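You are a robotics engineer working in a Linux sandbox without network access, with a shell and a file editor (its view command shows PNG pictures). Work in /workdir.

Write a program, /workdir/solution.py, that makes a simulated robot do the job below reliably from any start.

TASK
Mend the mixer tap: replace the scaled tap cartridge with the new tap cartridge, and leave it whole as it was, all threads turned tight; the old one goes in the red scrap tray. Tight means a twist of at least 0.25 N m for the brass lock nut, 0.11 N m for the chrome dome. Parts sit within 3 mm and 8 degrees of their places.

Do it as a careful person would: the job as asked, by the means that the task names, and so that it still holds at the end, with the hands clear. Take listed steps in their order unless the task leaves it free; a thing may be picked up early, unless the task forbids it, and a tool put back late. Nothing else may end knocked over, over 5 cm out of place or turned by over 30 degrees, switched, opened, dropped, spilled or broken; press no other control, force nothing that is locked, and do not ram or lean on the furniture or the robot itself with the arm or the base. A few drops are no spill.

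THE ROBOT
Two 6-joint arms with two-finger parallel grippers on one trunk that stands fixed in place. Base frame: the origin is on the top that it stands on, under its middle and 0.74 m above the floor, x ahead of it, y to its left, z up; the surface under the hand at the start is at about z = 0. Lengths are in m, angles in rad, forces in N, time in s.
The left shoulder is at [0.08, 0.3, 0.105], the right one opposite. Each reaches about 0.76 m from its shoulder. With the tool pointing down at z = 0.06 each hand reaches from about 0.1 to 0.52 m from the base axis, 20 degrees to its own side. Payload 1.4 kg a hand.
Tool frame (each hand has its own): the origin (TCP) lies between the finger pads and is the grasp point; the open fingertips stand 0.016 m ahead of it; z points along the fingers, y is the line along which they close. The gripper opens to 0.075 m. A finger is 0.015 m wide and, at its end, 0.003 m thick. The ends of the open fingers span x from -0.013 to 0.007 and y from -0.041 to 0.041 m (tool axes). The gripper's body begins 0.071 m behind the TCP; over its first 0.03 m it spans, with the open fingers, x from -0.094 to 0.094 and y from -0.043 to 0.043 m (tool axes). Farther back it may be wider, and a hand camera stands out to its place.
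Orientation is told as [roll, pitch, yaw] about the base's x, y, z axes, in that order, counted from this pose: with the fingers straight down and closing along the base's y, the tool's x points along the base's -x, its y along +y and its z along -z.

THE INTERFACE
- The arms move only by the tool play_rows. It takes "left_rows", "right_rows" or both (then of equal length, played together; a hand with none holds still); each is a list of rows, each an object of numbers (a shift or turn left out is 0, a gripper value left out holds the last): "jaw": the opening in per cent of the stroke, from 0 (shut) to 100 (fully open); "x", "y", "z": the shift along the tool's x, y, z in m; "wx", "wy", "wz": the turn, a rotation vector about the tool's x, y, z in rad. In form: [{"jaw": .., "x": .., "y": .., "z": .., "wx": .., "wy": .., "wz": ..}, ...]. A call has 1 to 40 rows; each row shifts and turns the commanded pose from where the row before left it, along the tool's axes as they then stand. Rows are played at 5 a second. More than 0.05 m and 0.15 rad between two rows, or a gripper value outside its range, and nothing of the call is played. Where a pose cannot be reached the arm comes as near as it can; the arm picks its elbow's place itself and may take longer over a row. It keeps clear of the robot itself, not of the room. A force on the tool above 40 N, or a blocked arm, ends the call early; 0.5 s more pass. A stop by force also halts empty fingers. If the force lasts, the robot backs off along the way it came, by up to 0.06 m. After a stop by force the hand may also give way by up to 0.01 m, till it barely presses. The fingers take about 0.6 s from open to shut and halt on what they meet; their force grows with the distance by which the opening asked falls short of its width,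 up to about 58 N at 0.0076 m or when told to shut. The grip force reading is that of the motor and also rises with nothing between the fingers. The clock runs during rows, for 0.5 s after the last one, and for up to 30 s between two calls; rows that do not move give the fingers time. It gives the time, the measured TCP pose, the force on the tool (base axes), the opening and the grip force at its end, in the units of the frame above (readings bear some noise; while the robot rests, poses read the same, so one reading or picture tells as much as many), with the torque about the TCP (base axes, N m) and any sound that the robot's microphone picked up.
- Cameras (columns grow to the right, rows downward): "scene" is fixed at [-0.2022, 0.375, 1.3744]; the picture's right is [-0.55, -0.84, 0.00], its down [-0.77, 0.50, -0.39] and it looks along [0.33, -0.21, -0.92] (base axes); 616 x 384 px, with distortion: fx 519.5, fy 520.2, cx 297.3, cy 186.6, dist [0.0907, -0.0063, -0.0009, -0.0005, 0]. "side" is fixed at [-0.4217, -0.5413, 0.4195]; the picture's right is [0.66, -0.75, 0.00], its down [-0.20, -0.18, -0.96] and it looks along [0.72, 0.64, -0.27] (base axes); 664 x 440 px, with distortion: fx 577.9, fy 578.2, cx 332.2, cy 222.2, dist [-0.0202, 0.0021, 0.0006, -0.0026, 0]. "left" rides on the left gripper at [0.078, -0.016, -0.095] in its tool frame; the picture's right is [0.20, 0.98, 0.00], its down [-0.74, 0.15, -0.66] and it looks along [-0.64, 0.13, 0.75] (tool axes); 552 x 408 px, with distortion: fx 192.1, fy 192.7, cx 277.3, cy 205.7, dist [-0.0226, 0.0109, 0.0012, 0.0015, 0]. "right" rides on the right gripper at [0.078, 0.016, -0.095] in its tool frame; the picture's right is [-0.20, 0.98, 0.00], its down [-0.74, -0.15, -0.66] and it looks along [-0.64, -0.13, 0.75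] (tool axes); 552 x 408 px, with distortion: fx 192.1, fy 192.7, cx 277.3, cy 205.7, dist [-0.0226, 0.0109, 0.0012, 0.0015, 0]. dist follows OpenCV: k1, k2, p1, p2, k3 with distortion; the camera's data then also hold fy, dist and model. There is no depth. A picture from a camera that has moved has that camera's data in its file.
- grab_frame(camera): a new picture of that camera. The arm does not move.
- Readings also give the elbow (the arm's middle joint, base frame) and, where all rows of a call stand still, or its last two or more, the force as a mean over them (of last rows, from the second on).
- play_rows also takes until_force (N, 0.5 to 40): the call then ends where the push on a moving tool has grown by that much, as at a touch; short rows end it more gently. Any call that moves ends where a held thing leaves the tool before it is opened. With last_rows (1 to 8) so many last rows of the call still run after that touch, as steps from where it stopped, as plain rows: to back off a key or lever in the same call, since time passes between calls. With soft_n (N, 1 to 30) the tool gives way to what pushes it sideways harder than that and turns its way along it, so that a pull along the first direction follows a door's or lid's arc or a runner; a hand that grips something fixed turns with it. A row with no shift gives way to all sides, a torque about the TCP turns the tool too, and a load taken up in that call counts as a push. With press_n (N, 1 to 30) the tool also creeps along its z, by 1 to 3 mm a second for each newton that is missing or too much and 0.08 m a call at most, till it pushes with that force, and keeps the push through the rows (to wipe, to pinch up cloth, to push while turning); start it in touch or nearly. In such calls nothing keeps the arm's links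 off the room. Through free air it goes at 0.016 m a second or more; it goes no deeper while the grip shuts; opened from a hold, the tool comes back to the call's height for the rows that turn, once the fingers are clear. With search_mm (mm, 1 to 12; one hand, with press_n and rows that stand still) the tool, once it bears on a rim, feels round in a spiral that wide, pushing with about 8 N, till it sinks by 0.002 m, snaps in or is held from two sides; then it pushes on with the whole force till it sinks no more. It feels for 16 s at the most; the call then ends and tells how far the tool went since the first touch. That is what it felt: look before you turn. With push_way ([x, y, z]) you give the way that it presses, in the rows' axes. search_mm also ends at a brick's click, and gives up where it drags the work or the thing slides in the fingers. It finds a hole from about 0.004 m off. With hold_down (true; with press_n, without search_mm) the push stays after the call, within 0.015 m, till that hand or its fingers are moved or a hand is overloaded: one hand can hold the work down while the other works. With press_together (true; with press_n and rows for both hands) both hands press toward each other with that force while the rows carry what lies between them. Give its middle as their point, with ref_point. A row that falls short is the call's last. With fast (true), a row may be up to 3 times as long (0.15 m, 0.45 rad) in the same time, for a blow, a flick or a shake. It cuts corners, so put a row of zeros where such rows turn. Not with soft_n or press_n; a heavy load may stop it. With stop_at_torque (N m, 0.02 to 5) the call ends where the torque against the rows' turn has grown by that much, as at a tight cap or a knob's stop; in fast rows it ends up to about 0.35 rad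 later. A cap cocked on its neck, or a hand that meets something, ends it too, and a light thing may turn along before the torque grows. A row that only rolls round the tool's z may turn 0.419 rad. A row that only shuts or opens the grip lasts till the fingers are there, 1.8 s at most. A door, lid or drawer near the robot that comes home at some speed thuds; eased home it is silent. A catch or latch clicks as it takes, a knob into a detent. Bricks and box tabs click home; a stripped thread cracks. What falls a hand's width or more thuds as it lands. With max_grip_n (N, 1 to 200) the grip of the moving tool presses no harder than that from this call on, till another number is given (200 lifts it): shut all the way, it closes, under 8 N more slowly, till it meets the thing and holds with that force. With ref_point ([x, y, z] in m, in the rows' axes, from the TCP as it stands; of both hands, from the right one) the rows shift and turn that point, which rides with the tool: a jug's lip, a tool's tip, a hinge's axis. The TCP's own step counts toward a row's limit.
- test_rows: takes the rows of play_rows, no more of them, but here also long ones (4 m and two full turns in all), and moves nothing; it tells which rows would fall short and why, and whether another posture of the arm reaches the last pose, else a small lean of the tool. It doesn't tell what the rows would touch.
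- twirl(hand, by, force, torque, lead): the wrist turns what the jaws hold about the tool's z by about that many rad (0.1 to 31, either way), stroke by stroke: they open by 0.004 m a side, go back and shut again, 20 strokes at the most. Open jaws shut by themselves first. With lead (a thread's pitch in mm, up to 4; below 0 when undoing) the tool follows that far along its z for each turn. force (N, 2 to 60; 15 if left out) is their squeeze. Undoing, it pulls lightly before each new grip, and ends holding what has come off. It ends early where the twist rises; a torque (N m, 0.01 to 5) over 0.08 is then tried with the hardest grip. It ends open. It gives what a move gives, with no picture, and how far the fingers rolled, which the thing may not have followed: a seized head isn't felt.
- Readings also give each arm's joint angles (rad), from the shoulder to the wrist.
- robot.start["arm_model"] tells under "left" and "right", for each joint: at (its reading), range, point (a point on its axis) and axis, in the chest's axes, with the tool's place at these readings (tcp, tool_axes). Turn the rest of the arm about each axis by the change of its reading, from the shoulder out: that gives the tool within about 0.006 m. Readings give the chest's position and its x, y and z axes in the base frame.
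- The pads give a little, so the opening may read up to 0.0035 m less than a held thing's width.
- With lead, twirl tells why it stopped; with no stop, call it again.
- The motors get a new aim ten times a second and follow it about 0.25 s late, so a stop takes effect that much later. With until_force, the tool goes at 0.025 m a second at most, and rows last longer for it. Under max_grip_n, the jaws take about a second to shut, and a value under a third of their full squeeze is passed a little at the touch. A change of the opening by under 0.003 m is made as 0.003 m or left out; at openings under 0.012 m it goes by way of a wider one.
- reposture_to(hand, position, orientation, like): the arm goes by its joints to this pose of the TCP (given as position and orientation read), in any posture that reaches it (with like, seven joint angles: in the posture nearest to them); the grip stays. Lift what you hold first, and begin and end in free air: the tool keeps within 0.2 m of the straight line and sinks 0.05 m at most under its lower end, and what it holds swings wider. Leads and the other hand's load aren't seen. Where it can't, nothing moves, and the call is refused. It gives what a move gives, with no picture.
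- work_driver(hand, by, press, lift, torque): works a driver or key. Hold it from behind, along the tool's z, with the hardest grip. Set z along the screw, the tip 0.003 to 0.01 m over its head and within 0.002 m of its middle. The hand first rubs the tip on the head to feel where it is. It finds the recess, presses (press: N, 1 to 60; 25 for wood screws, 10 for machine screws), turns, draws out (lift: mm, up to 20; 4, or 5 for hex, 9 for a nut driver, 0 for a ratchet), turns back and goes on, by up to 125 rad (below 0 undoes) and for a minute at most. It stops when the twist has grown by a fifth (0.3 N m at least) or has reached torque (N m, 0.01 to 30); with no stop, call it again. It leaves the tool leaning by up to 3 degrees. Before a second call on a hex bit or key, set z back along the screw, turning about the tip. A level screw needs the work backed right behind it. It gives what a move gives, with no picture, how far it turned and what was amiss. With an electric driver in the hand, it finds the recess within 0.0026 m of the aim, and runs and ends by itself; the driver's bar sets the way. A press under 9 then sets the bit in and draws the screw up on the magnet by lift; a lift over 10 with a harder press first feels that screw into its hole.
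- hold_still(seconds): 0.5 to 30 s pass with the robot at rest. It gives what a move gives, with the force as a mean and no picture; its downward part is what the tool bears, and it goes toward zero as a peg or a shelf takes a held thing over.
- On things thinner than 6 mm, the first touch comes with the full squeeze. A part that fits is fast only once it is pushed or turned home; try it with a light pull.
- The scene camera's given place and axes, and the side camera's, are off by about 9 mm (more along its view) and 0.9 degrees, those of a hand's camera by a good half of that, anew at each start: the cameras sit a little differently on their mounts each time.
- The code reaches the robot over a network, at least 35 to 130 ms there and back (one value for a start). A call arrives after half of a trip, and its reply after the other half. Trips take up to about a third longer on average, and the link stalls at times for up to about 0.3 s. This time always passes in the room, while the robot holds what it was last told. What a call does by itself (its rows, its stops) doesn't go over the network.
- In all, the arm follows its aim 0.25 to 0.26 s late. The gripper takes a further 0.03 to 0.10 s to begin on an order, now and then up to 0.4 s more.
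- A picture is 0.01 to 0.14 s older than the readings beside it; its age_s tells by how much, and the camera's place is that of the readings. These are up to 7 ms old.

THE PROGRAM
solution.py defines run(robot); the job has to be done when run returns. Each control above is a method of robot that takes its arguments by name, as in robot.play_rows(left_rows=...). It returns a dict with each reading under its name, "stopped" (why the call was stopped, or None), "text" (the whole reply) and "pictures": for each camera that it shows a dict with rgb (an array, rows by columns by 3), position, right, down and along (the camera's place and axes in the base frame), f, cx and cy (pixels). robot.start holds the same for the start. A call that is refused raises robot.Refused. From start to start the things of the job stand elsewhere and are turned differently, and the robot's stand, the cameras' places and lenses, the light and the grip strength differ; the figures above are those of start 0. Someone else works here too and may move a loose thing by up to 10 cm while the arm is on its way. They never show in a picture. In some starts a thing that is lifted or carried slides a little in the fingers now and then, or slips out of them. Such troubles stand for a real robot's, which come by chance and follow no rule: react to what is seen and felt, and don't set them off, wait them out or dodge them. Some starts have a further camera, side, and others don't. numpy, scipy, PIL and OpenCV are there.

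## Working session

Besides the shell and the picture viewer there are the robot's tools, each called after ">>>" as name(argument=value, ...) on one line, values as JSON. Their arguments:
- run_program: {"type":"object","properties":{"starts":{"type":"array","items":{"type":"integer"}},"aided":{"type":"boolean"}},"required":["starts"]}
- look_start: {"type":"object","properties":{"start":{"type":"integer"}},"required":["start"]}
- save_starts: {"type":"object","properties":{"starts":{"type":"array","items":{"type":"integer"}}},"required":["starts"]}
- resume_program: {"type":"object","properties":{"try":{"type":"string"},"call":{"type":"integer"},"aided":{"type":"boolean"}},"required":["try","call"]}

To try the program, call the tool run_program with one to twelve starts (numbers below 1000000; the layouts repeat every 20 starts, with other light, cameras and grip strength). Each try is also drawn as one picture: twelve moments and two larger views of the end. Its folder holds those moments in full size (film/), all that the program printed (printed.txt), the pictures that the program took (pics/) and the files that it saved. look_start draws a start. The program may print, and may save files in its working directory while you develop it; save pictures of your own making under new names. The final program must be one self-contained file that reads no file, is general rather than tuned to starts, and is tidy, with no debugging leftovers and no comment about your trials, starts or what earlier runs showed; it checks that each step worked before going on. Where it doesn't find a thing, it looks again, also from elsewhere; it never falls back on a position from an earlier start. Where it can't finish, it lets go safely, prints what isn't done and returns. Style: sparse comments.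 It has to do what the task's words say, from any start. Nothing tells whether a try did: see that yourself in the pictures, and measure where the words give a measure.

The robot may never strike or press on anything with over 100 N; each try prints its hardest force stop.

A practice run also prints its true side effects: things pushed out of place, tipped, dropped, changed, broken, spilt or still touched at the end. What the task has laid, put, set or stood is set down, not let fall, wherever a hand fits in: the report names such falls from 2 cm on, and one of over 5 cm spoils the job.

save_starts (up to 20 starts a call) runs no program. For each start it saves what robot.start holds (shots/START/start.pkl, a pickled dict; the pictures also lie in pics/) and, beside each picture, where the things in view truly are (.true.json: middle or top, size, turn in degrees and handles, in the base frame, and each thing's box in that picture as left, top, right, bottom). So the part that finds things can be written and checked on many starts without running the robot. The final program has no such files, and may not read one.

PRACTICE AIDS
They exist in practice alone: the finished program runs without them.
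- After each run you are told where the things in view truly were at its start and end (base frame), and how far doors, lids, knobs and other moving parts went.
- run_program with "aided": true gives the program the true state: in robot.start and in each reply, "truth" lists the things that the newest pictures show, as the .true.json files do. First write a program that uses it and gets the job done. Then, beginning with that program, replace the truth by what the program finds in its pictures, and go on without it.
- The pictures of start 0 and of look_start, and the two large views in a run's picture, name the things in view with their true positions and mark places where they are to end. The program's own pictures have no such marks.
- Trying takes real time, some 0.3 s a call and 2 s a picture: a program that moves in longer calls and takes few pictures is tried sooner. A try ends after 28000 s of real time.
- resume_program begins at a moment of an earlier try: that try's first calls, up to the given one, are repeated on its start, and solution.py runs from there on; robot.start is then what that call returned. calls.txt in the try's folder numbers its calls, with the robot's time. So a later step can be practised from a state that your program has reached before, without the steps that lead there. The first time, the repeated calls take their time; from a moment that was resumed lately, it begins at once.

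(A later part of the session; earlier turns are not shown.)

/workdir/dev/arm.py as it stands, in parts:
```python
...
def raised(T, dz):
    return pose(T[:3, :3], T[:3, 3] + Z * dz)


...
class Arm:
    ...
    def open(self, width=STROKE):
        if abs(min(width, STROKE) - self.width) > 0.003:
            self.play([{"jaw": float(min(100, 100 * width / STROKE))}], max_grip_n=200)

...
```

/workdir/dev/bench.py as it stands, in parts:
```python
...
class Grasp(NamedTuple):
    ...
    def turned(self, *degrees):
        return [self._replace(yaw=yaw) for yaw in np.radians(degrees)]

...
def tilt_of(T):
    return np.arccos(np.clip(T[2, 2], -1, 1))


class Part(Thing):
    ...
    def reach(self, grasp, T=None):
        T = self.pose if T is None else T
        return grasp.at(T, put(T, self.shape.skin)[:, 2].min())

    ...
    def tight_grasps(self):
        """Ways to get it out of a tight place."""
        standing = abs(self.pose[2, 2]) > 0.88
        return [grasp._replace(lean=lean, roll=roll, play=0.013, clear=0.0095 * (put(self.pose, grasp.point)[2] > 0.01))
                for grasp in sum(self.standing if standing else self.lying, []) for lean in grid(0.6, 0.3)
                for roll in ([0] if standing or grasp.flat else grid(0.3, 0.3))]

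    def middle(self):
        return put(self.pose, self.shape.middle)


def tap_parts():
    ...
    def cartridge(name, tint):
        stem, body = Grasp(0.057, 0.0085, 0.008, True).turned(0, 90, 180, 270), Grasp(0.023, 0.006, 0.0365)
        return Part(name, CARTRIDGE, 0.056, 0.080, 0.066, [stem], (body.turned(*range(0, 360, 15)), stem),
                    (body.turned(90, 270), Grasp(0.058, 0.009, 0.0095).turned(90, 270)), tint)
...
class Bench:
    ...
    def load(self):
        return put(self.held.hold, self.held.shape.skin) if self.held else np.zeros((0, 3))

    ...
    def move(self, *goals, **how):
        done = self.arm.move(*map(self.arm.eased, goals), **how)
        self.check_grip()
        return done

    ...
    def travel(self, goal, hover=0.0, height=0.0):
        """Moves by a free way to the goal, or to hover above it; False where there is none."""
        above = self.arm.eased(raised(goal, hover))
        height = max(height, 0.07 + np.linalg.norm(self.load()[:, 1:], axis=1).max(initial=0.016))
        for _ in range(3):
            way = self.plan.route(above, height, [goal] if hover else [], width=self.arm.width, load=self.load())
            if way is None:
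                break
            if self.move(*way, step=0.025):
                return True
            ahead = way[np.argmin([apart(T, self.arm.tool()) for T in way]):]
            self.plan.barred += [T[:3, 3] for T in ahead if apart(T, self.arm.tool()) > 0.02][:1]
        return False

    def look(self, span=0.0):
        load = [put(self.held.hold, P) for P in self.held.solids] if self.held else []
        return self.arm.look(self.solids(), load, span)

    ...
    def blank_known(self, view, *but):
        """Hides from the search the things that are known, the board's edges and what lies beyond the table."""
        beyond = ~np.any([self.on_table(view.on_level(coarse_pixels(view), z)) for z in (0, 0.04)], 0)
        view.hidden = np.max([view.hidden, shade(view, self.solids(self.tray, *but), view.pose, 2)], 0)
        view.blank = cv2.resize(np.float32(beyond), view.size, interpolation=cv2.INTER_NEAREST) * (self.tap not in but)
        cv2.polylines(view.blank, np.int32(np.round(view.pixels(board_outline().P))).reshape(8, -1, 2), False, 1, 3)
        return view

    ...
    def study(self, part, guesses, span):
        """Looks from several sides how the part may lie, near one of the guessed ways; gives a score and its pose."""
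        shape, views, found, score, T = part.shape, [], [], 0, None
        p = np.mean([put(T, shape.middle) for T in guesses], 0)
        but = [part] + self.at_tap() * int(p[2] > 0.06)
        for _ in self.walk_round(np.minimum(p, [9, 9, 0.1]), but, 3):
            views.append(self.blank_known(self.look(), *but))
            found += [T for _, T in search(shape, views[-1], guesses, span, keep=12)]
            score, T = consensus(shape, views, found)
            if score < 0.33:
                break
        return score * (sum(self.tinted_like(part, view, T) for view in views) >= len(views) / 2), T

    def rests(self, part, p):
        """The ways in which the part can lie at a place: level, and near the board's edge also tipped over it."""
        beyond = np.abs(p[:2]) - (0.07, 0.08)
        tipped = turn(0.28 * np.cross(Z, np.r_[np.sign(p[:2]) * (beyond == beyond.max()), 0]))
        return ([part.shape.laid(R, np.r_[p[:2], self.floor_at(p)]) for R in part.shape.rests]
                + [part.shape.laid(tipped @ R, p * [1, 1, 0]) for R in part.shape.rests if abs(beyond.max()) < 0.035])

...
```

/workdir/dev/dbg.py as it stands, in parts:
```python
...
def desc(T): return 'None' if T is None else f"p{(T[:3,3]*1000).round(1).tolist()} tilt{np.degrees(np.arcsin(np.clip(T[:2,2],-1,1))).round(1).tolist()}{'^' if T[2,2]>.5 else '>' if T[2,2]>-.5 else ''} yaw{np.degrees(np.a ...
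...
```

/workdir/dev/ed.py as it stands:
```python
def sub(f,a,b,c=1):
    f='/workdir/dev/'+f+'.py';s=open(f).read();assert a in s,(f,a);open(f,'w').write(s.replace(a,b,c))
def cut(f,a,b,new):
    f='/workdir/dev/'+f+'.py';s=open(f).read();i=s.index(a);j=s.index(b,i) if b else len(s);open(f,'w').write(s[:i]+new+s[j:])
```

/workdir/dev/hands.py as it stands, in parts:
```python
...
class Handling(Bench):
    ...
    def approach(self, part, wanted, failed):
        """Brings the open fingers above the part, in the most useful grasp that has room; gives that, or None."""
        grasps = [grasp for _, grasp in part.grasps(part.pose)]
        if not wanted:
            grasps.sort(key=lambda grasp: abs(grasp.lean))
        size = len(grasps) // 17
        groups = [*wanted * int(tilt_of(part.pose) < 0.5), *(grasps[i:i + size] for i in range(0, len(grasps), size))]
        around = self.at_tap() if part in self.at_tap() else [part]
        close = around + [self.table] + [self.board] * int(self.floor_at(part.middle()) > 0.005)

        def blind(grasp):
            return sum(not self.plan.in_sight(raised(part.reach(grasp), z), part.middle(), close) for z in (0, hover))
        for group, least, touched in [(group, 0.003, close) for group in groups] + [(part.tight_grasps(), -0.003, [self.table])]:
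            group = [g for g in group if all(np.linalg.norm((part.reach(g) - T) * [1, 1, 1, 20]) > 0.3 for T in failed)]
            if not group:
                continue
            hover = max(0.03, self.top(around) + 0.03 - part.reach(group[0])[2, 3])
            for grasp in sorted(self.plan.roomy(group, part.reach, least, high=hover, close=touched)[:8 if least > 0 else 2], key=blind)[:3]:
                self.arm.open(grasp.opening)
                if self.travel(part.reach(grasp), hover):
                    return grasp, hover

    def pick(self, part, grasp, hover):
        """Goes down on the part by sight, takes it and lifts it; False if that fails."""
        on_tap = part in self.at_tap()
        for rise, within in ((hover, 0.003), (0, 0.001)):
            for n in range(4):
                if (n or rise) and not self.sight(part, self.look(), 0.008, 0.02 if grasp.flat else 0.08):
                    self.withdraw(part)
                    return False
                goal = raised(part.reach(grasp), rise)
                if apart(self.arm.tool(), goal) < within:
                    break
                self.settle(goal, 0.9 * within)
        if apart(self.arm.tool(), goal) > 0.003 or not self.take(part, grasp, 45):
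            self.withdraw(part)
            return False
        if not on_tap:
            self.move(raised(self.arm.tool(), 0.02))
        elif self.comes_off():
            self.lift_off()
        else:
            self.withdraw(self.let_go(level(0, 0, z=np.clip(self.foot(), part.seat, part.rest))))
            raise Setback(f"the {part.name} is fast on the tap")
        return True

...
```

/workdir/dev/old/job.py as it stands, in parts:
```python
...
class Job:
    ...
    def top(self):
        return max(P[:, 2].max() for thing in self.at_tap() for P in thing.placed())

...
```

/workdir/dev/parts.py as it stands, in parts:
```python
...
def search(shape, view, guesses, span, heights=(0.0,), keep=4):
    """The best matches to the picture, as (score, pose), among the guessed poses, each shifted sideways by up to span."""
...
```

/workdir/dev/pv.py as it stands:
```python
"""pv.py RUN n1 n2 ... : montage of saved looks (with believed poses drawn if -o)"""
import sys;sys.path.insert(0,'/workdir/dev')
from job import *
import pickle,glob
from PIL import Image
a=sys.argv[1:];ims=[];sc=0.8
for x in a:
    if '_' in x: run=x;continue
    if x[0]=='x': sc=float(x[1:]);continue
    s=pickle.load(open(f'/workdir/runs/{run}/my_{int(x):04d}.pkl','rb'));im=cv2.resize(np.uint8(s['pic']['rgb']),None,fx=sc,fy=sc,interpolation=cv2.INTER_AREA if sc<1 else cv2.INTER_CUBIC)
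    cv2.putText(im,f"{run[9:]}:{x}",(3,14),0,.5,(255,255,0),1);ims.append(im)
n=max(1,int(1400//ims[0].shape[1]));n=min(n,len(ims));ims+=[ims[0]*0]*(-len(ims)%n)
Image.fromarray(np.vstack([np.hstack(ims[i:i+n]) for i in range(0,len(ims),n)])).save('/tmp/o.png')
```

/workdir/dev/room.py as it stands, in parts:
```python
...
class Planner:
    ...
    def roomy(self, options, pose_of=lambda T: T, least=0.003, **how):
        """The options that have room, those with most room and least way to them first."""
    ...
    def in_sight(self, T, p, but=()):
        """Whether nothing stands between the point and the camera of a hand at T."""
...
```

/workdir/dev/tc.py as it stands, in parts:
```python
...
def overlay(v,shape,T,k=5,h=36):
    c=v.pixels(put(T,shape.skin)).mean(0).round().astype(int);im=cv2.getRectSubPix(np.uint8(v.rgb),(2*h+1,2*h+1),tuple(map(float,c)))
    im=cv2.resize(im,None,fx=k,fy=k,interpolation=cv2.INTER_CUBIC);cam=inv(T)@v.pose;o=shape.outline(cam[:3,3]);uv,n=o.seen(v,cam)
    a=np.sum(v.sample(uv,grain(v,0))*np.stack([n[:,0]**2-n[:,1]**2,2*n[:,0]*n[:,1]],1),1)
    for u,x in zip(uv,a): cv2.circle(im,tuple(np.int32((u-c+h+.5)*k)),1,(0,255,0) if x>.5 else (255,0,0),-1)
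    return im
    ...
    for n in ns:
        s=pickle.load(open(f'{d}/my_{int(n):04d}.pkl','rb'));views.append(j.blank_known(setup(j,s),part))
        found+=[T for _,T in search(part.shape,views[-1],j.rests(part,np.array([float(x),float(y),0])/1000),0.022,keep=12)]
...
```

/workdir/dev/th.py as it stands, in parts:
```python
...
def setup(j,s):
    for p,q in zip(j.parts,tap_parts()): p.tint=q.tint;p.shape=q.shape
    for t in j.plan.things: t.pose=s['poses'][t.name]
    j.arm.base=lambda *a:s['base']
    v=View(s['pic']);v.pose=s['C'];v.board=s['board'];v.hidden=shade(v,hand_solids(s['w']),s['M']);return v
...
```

```bash
cd /workdir/dev; python - <<'E'
from ed import *
sub('bench',"[stem], (body.turned(*range(0, 360, 15)), stem),","[stem], (stem + body.turned(*range(0, 360, 15)), []),")
sub('bench',"if self.move(*way, step=0.025):","if self.move(*way, step=0.012 if self.held else 0.025):")
cut('hands',"        def blind(grasp):","    def pick(",'''        def hover(grasp):
            return max(0.03, self.top(around) + 0.03 - part.reach(grasp)[2, 3])

        def blind(grasp):
            return sum(not self.plan.in_sight(raised(part.reach(grasp), z), part.middle(), close) for z in (0, hover(grasp)))
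        for group, least, touched in [(group, 0.003, close) for group in groups] + [(part.tight_grasps(), -0.003, [self.table])]:
            group = [g for g in group if all(np.linalg.norm((part.reach(g) - T) * [1, 1, 1, 20]) > 0.3 for T in failed)]
            for grasp in sorted(self.plan.roomy(group, part.reach, least, high=0.04, close=touched)[:8 if least > 0 else 3], key=blind)[:3]:
                self.arm.open(grasp.opening)
                if self.travel(part.reach(grasp), hover(grasp)):
                    return grasp, hover(grasp)

''')
sub('hands',"groups = [*wanted * int(tilt_of(part.pose) < 0.5), *(","groups = [*[*wanted, *part.fitting] * int(tilt_of(part.pose) < 0.5), *(")
E
cd ..; dev/lg 038_start218 'suspects lever .|study lever' 130 | awk '$1>600' | sed 's/ tilt.*true/ true/' | head -12;  python dev/pv.py 038_start218 x0.8 604 607 610 613
```

```text
608 -> study lever 0.28 p[-3.7 -8 99.6] true[-152.7 11.5 0] tilt180 yaw75
611 -> suspects lever (0.63 [-62 27 29]) (0.6 [-61 -18 29]) (0.58 [-62 -18 33]) (0.55 [-146 39 15])
614 -> study lever 0 p[-67.7 43.5 37.7] true[-152.7 11.5 0] tilt180 yaw75
623 -> study lever 0.25 p[-52.7 -41.1 29.2] true[-152.7 11.5 0] tilt180 yaw75
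629 -> study lever 0.32 p[-145.8 38.5 22] true[-152.7 11.5 0] tilt180 yaw75
632 -> suspects lever (0.45 [-62 32 29]) (0.38 [-59 74 21]) (0.34 [-146 39 15]) (0.34 [-45 30 21])
638 -> study lever 0.33 p[-54.1 50.6 27.2] true[-152.7 11.5 0] tilt180 yaw75
647 -> suspects lever (0.38 [39 38 21]) (0.35 [31 37 33])
653 -> study lever 0.24 p[15.6 2.5 23.5] true[-152.7 11.5 0] tilt180 yaw75
656 -> suspects lever (0.4 [-18 -77 24]) (0.4 [-19 -78 24]) (0.38 [27 -77 24]) (0.36 [41 -77 24])
665 -> study lever 0.26 p[-7.2 -62.9 22.8] true[-152.7 11.5 0] tilt180 yaw75
674 -> study lever 0 p[33.7 -70.4 28.5] true[-152.7 11.5 0] tilt180 yaw75Traceback (most recent call last):
  File "/workdir/dev/pv.py", line 10, in <module>
    s=pickle.load(open(f'/workdir/runs/{run}/my_{int(x):04d}.pkl','rb'));im=cv2.resize(np.uint8(s['pic']['rgb']),None,fx=sc,fy=sc,interpolation=cv2.INTER_AREA if sc<1 else cv2.INTER_CUBIC)
                  ~~~~^^^^^^^^^^^^^^^^^^^^^^^^^^^^^^^^^^^^^^^^^^^^^^^^^
FileNotFoundError: [Errno 2] No such file or directory: '/workdir/runs/038_start218/my_0604.pkl'
```

View /tmp/o.png

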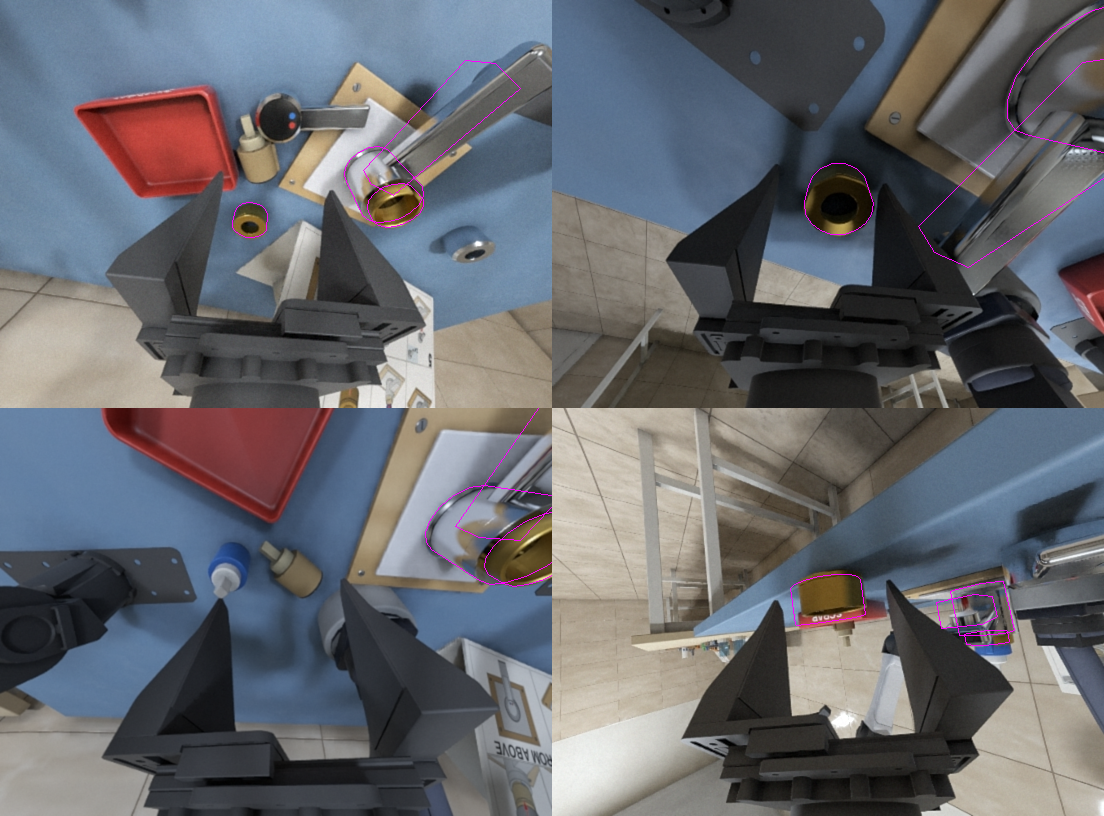

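```bash
cd /workdir; dev/lg 038_start218 'LOOK' 110 | awk '$1>=605 && $1<=632';  python dev/pv.py 038_start218 x0.7 611 626 629 632
```

```text
605 matches/study LOOK 165 p[-19.6 -12.4 181] tilt[-1.4 0.8] yaw75.1 shift [0.2 0.4 0.8]
608 matches/study LOOK 130 p[6.2 -26.7 180.1] tilt[-1.1 0.7] yaw150 shift [-0.8 0.2 -0.3]
611 matches/lookouts LOOK 106 p[-94.3 42.3 117] tilt[-0.7 0.6] yaw89.9 shift [-0 -0.7 0.9]
614 matches/study LOOK 113 p[-46.7 3.7 98.6] tilt[0.9 -0.3] yaw163.9 shift [0.2 0.4 -0.7]
617 matches/study LOOK 94 p[-57.3 -82.8 106.3] tilt[-0.3 -0.1] yaw179 shift [-0.4 1.3 0.7]
620 matches/study LOOK 155 p[-126 -42.9 108] tilt[-0.6 0] yaw104.7 shift [-0.8 -1.9 0.9]
623 matches/study LOOK 111 p[-63.8 11.8 102.5] tilt[0.5 -0.3] yaw-164.5 shift [0.2 -0.8 -0.8]
626 matches/study LOOK 164 p[-119.2 44.9 107.4] tilt[-0.3 0.4] yaw-120 shift [1.1 1.6 0.6]
629 matches/study LOOK 88 p[-132.8 15.2 108] tilt[-0.2 0] yaw165.7 shift [-0.4 -0.8 -1.2]
632 matches/lookouts LOOK 113 p[-47.9 83.7 103.2] tilt[0.2 -0.9] yaw58.8 shift [-0 -0.8 -0.5]
```

View /tmp/o.png

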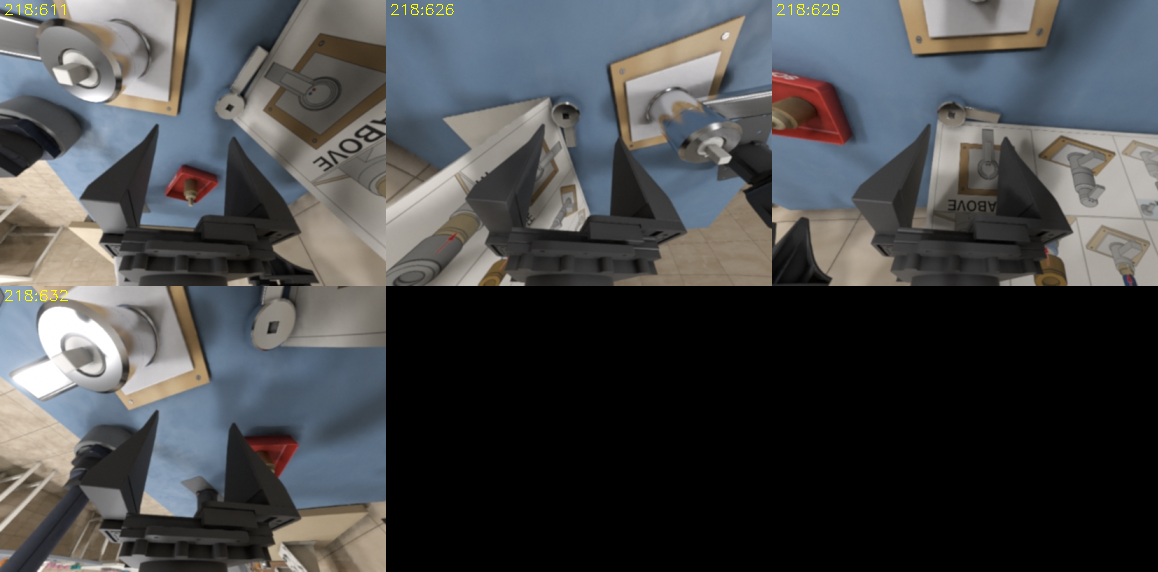

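```bash
cd /workdir/dev; python - <<'E'
from ed import *
sub('bench',"views.append(self.blank_known(self.look(), *but))","views.append(self.blank_known(self.look(), self.leaflet, *but))")
sub('tc',"j.blank_known(setup(j,s),part)","j.blank_known(setup(j,s),part,j.leaflet)")
from tc import *
d='/workdir/runs/038_start218';j=load(d);s=pickle.load(open(d+'/my_0611.pkl','rb'));v=j.blank_known(setup(j,s),j.lever);ims=[]
for p in ([-.062,.027,.02],[-.061,-.018,.02],[-.146,.039,.02]):
    sc,T=search(LEVER,v,j.rests(j.lever,np.array(p)),.022,keep=3)[0];print(sc,dbg.desc(T));ims.append(overlay(v,LEVER,T,2,90))
cv2.imwrite('/tmp/o2.png',np.hstack(ims)[...,::-1])
E
python tc.py 038_start218 lever -146 39 626 629 611
```

```text
0.6364967344210968 p[-50.2, 26.0, 28.7] tilt[-90.0, 0.0]> yaw-180.0
0.5720665199132973 p[-49.2, -35.2, 28.7] tilt[-90.0, 0.0]> yaw180.0
0.5503095372015481 p[-146.0, 37.9, 27.0] tilt[-0.0, 0.0] yaw75.0
038_start218 lever -146 39 626 629 611 0.64 p[-145.9, 39.0, 25.0] tilt[-0.0, 0.0] yaw74.0 (array([-0.1527279 ,  0.01149733,  0.014     ]), 180) [True, True, True] 4
```

View /tmp/o2.png

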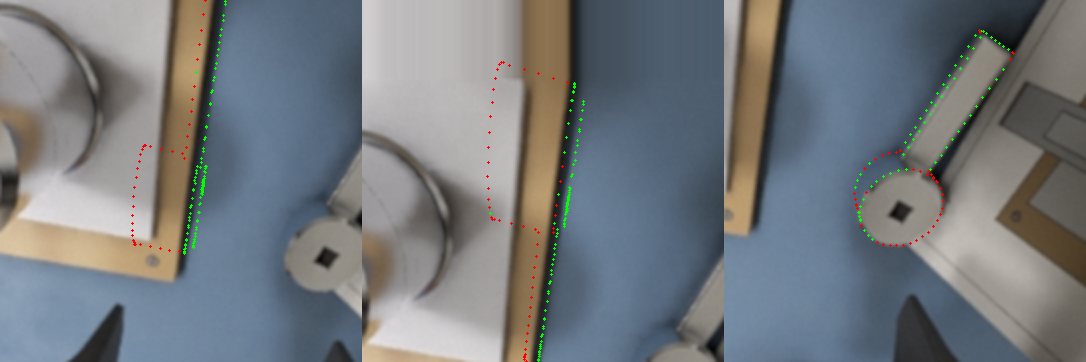

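```bash
cd /workdir; wc -l dev/{vis,kin,arm,scene,parts,room,bench,hands,job,dbg}.py; cat dev/vis.py dev/kin.py
```

```text
   277 dev/vis.py
    46 dev/kin.py
   199 dev/arm.py
   138 dev/scene.py
   160 dev/parts.py
   156 dev/room.py
   393 dev/bench.py
   205 dev/hands.py
   293 dev/job.py
   108 dev/dbg.py
  1975 total
import numpy as np
import cv2
from scipy.linalg import block_diag
from scipy.spatial.transform import Rotation

X, Y, Z = np.eye(3)
DOWN = np.diag([-1.0, 1.0, -1.0])


def turn(v):
    return cv2.Rodrigues(np.asarray(v, float).reshape(3))[0]


def turn_of(R):
    return Rotation.from_matrix(R).as_rotvec()


def pose(R=np.eye(3), p=(0, 0, 0)):
    T = np.eye(4)
    T[:3, :3], T[:3, 3] = R, p
    return T


def twist(x):
    return pose(turn(x[3:6]), x[:3])


def inv(T):
    return pose(T[:3, :3].T, -T[:3, :3].T @ T[:3, 3])


def put(T, P):
    return np.asarray(P, float) @ T[:3, :3].T + T[:3, 3]


def wrap(a):
    return (a + np.pi) % (2 * np.pi) - np.pi


def unit(v):
    v = np.asarray(v, float)
    return v / np.maximum(np.linalg.norm(v, axis=-1, keepdims=True), 1e-12)


def ranked(pairs):
    return sorted(pairs, key=lambda pair: -pair[0])


def solve(residual, x, root, centre, soft=1.0, rounds=5):
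    """Robust Gauss-Newton. The prior has its mean at centre and the covariance root @ root.T."""
    root = np.diag(root) if np.ndim(root) == 1 else root
    u = np.linalg.solve(root, x - centre)
    for _ in range(rounds):
        x = centre + root @ u
        r = residual(x)
        J = np.stack([(residual(x + d * 1e-3) - r) * 1e3 for d in root.T], 1)
        w = 1 / (1 + (r / soft) ** 2)
        H = J.T @ (J * w[:, None]) + np.eye(len(u))
        u = u - np.linalg.solve(H, J.T @ (w * r) + u)
    return centre + root @ u, root @ np.linalg.solve(H, root.T)


class View:
    def __init__(self, picture):
        self.rgb = np.asarray(picture["rgb"], np.float32)
        self.smooth = cv2.GaussianBlur(self.rgb, (0, 0), 0.7)
        u, _, vt = np.linalg.svd(np.array([picture["right"], picture["down"], picture["along"]], float).T)
        self.pose = pose(u @ vt, picture["position"])
        self.f = np.array([picture["f"], picture.get("fy", picture["f"])], float)
        self.c = np.array([picture["cx"], picture["cy"]], float)
        self.k = np.array(picture.get("dist", np.zeros(5)), float)
        self.size = np.array(self.rgb.shape[1::-1])
        self.hidden = self.blank = np.zeros(self.rgb.shape[:2], np.float32)

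    def pixels(self, P, camera=None):
        camera = self.pose if camera is None else camera
        q = (np.asarray(P, float) - camera[:3, 3]) @ camera[:3, :3]
        depth = np.maximum(q[..., 2], 1e-3)
        x, y, k = q[..., 0] / depth, q[..., 1] / depth, self.k
        r2 = np.minimum(x * x + y * y, 4.0)
        g = 1 + r2 * (k[0] + r2 * (k[1] + r2 * k[4]))
        return np.stack([x * g + 2 * k[2] * x * y + k[3] * (r2 + 2 * x * x),
                         y * g + 2 * k[3] * x * y + k[2] * (r2 + 2 * y * y)], -1) * self.f + self.c

    def on_level(self, uv, z):
        uv = np.asarray(uv, float)
        K = np.array([[self.f[0], 0, self.c[0]], [0, self.f[1], self.c[1]], [0, 0, 1]])
        n = cv2.undistortPoints(uv.reshape(-1, 1, 2), K, self.k).reshape(uv.shape)
        d = np.concatenate([n, np.ones_like(n[..., :1])], -1) @ self.pose[:3, :3].T
        return self.pose[:3, 3] + d * ((z - self.pose[2, 3]) / np.minimum(d[..., 2:], -1e-3))

    def inside(self, uv, margin=2):
        return np.all((uv > margin) & (uv < self.size - 1 - margin), -1)

    def sample(self, uv, image=None):
        image = self.smooth if image is None else image
        flat = np.clip(uv, -5, 3000).astype(np.float32).reshape(-1, 2)
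        grid = np.resize(flat, (-(-len(flat) // 512), 512, 2))
        out = cv2.remap(image, grid, None, cv2.INTER_LINEAR, borderMode=cv2.BORDER_REPLICATE)
        return out.reshape(-1, *image.shape[2:])[:len(flat)].reshape(*uv.shape[:-1], *image.shape[2:])

    def edges(self, uv, normal, tint, reach, least=2.0):
        """Offset along each normal to the strongest colour step of the given tint (zero: any)."""
        t = np.arange(-reach - 1, reach + 1.01, 0.5)
        along = normal[:, ::-1] * [1, -1]
        strip = sum(self.sample((uv + along * s)[:, None] + normal[:, None] * t[:, None]) for s in (-0.8, 0, 0.8)) / 3
        step = strip[:, 2:] - strip[:, :-2]
        score = np.where(np.any(tint, 1)[:, None], np.einsum("ntc,nc->nt", step, tint), np.linalg.norm(step, axis=2))
        t = t[1:-1]
        peak = (score[:, 1:-1] >= score[:, :-2]) & (score[:, 1:-1] > score[:, 2:])
        best = np.argmax(peak * score[:, 1:-1] * (1 - 0.4 * (t[1:-1] / reach) ** 2), 1) + 1
        i = np.arange(len(uv))
        a, b, c = score[i, best - 1], score[i, best], score[i, best + 1]
        offset = t[best] + 0.25 * (a - c) / np.minimum(a - 2 * b + c, -1e-6)
        return offset, peak[i, best - 1] & (b > least) & self.inside(uv)


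class Outline:
    """Edge samples of a model: points, tangents, outward directions and the colour step going out."""

    def __init__(self):
        self.P = self.T = self.N = self.tint = np.zeros((0, 3))

    def add(self, P, T, N, tint):
        parts = np.broadcast_arrays(P, T, N, unit(tint))
        self.P, self.T, self.N, self.tint = (np.vstack(p) for p in zip((self.P, self.T, self.N, self.tint), parts))
        return self

    def line(self, a, b, out, tint, count):
        a, b = np.array(a, float), np.array(b, float)
        return self.add(a + (b - a) * ((np.arange(count) + 0.5) / count)[:, None], unit(b - a), out, tint)

    def only(self, keep):
        self.P, self.T, self.N, self.tint = (a[keep] for a in (self.P, self.T, self.N, self.tint))
        return self

    def seen(self, view, camera):
        uv = view.pixels(self.P, camera)
        n = unit(view.pixels(self.P + self.T * 1e-4, camera) - uv)[:, ::-1] * [1, -1]
        return uv, n * np.sign(np.sum(n * (view.pixels(self.P + self.N * 1e-4, camera) - uv), 1))[:, None]


def ring(radius, z, count=24):
    a = np.arange(count) * 2 * np.pi / count
    return np.stack([radius * np.cos(a), radius * np.sin(a), np.full(count, z)], 1)


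def drum(radius, z0, z1):
    return np.vstack([ring(radius, z0, 16), ring(radius, z1, 16)])


def block(xs, ys, zs):
    return np.array([[x, y, z] for x in xs for y in ys for z in zs])


def grid(span, step):
    return np.arange(-np.round(span / step), np.round(span / step) + 1) * step


def shade(view, solids, camera, grow=2):
    """Mask of the pixels that convex solids cover."""
    mask = np.zeros(view.rgb.shape[:2], np.uint8)
    for P in solids:
        P = P[(P - camera[:3, 3]) @ camera[:3, 2] > 0.005]
        if len(P) > 2:
            cv2.fillConvexPoly(mask, cv2.convexHull(np.round(view.pixels(P, camera)).astype(np.int32)), 1)
    return cv2.dilate(mask, np.ones((2 * grow + 1,) * 2, np.uint8)).astype(np.float32)


def finger_outline(width):
    lines = [((0.0059, 0.0040, 0.011), (0.0060, 0.00736, -0.008), 1, 10),
             ((0.0063, 0.00954, -0.016), (0.0061, 0.02389, -0.050), 1, 20),
             ((-0.0097, 0.00005, 0.011), (-0.0510, 0.00269, -0.035), -1, 24)]
    outline = Outline()
    for s in (-1, 1):
        for a, b, out, count in lines:
            outline.line((a + Y * width / 2) * [1, s, 1], (b + Y * width / 2) * [1, s, 1], Y * s * out, (1, 1, 1), count)
    return outline


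def hand_solids(width):
    finger = np.array([[0.006, 0, 0.016], [0.006, 0.004, 0.016], [-0.006, 0, 0.016], [0.006, 0.026, -0.055],
                       [0.008, 0.026, -0.07], [0.008, 0, -0.07], [-0.075, 0.003, -0.06], [-0.07, 0.026, -0.07]])
    return [(finger + Y * width / 2) * [1, s, 1] for s in (-1, 1)] + [block((-0.09, 0.008), (-0.065, 0.065), (-0.13, -0.066))]


def fit_mount(view, nominal, width):
    """The hand camera's true place in the tool frame, from the fingers' outline, and the share of it that agrees."""
    outline = finger_outline(width)
    shifts, n = block(grid(0.015, 0.0015), grid(0.015, 0.0015), grid(0.028, 0.002)), outline.seen(view, nominal)[1]
    uv, light = view.pixels(outline.P - (shifts @ nominal[:3, :3].T)[:, None], nominal), np.log(view.smooth.sum(2) + 20)
    contrast = np.clip(view.sample(uv + 3 * n, light) - view.sample(uv - 3 * n, light), -0.3, 0.3).mean(1)

    def refined(x):
        for reach in (6, 4, 3, 2):
            uv, n = outline.seen(view, nominal @ twist(x))
            offset, ok = view.edges(uv, n, outline.tint, reach)
            P, target, n = outline.P[ok], (uv + n * offset[:, None])[ok], n[ok]

            def residual(x):
                return np.sum((view.pixels(P, nominal @ twist(x)) - target) * n, 1) / 0.4
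            x = solve(residual, x, np.array([0.0035, 0.0035, 0.007, 0.005, 0.005, 0.005]), np.zeros(6), soft=reach / 2)[0]
        return np.sum(np.exp(-residual(x) ** 2)) / len(ok), nominal @ twist(x)
    return ranked(refined(np.r_[shift, 0, 0, 0]) for shift in shifts[np.argsort(-contrast)[:6]])[0]


def yellowness(rgb):
    warm = (np.minimum(rgb[..., 0], 1.25 * rgb[..., 1]) + rgb[..., 1]) / 2
    return (warm - rgb[..., 2]) / (warm + rgb[..., 2] + 12)


def board_outline():
    """Eight edges of 30 samples each: the wooden board's, then the white plate's."""
    outline = Outline()
    for hx, hy, z, tint in ((0.07, 0.08, 0.0072, (-1, -0.45, 0.3)), (0.055, 0.055, 0.0122, (0.1, -0.3, -1))):
        for s in (-1, 1):
            outline.line((s * hx, 0.004 - hy, z), (s * hx, hy - 0.004, z), X * s, tint, 30)
            outline.line((0.004 - hx, s * hy, z), (hx - 0.004, s * hy, z), Y * s, tint, 30)
    return outline


def board_patches():
    """Points on the wood, on the plate and round the board, with the weight of yellowness at each."""
    def frame(hx, hy, z):
        t = np.linspace(-1, 1, 12)
        return np.array([[u * hx, s * hy, z] for u in t for s in (-1, 1)] + [[s * hx, u * hy, z] for u in t for s in (-1, 1)])
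    P = [frame(0.0625, 0.062, 0.008), frame(0.0625, 0.073, 0.008), frame(0.047, 0.047, 0.011), frame(0.079, 0.089, 0.004)]
    return np.vstack(P), np.repeat([1.0, 1.0, -1.0, -1.0], 48)


SPOUT = np.vstack([block([0], (-0.016, 0.016), (0.027, 0.046)), block([0.119], (-0.016, 0.016), (0.04, 0.066))])


def tap_solids():
    return [drum(0.029, 0.01, 0.102), SPOUT, drum(0.022, 0.1, 0.13), block((0, 0.08), (-0.012, 0.012), (0.115, 0.13))]


def board_shift(view, camera, hand, solids, span):
    """Coarse search by colour: the camera pose, in the tap's frame, that lays the board on its picture."""
    P, weight = board_patches()
    image = np.where(hand > 0, np.nan, yellowness(view.smooth)).astype(np.float32)
    free = view.sample(view.pixels(P, camera), shade(view, solids, camera)) < 0.5
    steps = np.arange(-span, span + 1e-6, 0.004)
    shifts = block(steps, steps, [0])
    best = (-np.inf, np.eye(4))
    for yaw in (-0.08, 0, 0.08):
        for dz in (-0.012, 0, 0.012):
            uv = view.pixels(put(pose(turn(Z * yaw), Z * dz), P[free]) + shifts[:, None], camera)
            f = np.where(view.inside(uv), view.sample(uv, image), np.nan)
            seen, f = np.isfinite(f), np.nan_to_num(f)
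            mean = f.sum(1, keepdims=True) / np.maximum(seen.sum(1, keepdims=True), 1)
            score = np.sum((f - mean) * seen * weight[free], 1)
            if score.max() > best[0]:
                best = (score.max(), pose(turn(Z * yaw), Z * dz + shifts[score.argmax()]))
    return inv(best[1]) @ camera


def fit_board(view, camera_of, first, centre, cov, hidden, solids, reaches):
    """Fits a state x, with camera_of(x) in the tap's frame, to the board's edges. Gives x, its covariance,
    how many edge samples agree and how many should be in sight."""
    outline, n_state = board_outline(), len(centre)
    facing = np.sum((camera_of(first)[:3, 3] - outline.P) * outline.N, 1)[::30] > 0
    root = block_diag(np.linalg.cholesky(cov), np.diag(np.where(facing, 0.3, 0.12)))
    lean = np.repeat([0.15, -0.15], 4) + 0.2 * facing * (np.arange(8) < 4)
    x = np.r_[first, lean]
    for reach in reaches:
        camera = camera_of(x[:n_state])
        uv, n = outline.seen(view, camera)
        offset, ok = view.edges(uv, n, outline.tint, reach, 4)
        free = view.inside(uv) & (view.sample(uv, np.maximum(hidden, shade(view, solids, camera))) < 0.5)
        ok &= free
        P, target, n, edge = outline.P[ok], (uv + n * offset[:, None])[ok], n[ok], np.flatnonzero(ok) // 30

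        def residual(x):
            return (np.sum((view.pixels(P, camera_of(x[:n_state])) - target) * n, 1) + x[n_state:][edge]) / 0.3
        x, posterior = solve(residual, x, root, np.r_[centre, lean], soft=reach * 0.7, rounds=3)
    return x[:n_state], posterior[:n_state, :n_state], int(np.sum(np.abs(residual(x)) < 2)), int(free.sum())
from vis import *


class Chain:
    """Closed-form kinematics of one arm, with its measures taken from the robot's model."""

    def __init__(self, model, chest):
        point, axis = np.array(model["point"]) + chest, unit(model["axis"])
        axes, tcp = np.array(model["tool_axes"]).T, np.array(model["tcp"]) + chest
        self.foot = np.array([*point[0, :2], point[1, 2]])
        hinge = point[5] + axis[5] * ((point[6] - point[5]) @ axis[5])
        self.lengths = [np.linalg.norm(b - a) for a, b in zip((self.foot, point[1], point[3], point[4]),
                                                              (point[1], point[3], point[4], hinge))]
        self.offset = axes.T @ (tcp - hinge)
        used = [0, 1, 3, 4, 5, 6]
        now = self.angles(pose(axes, tcp))
        sign = np.sign([axis[0, 2], 1, 1, 1, 1, 1])
        span = (np.array(model["range"]) - np.array(model["at"])[:, None])[used] * sign[:, None] + now[:, None]
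        self.low, self.high = span.min(1), span.max(1)
        self.low[2] = 0.15

    def angles(self, T):
        """Joint angles for a tool pose; the elbow's is NaN where the arm is too short."""
        shoulder, upper, fore, link = self.lengths
        hinge = T[:3, 3] - T[:3, :3] @ self.offset - self.foot
        swing = np.arctan2(hinge[1], hinge[0])
        R = turn(-Z * swing) @ T[:3, :3]
        pitch, side = np.arctan2(R[0, 2], R[2, 2]) % (2 * np.pi), np.arcsin(np.clip(R[1, 2], -1, 1))
        r, z = np.hypot(*hinge[:2]) - shoulder - link * np.sin(pitch), hinge[2] - link * np.cos(pitch)
        c = (r * r + z * z - upper ** 2 - fore ** 2) / (2 * upper * fore)
        elbow = np.arccos(c) if abs(c) <= 1 else np.nan
        lift = np.arctan2(r, z) - np.arctan2(fore * np.sin(elbow), upper + fore * np.cos(elbow))
        return np.array([swing, lift, elbow, pitch - lift - elbow, side, np.arctan2(R[1, 0], R[1, 1])])

    def joints(self, q):
        """Shoulder, elbow, wrist and the wrist's second hinge."""
        slopes = np.r_[np.pi / 2, np.cumsum(q[1:4])]
        links = np.stack([np.sin(slopes), np.zeros(4), np.cos(slopes)], 1) * np.array(self.lengths)[:, None]
        return self.foot + np.cumsum(links, 0) @ turn(Z * q[0]).T

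    def tool(self, q):
        R = turn(Z * q[0]) @ turn(Y * np.sum(q[1:4])) @ turn(-X * q[4]) @ turn(Z * q[5])
        return pose(R, self.joints(q)[3] + R @ self.offset)

    def margins(self, q):
        return np.nan_to_num(np.minimum(q - self.low, self.high - q), nan=-1)
```

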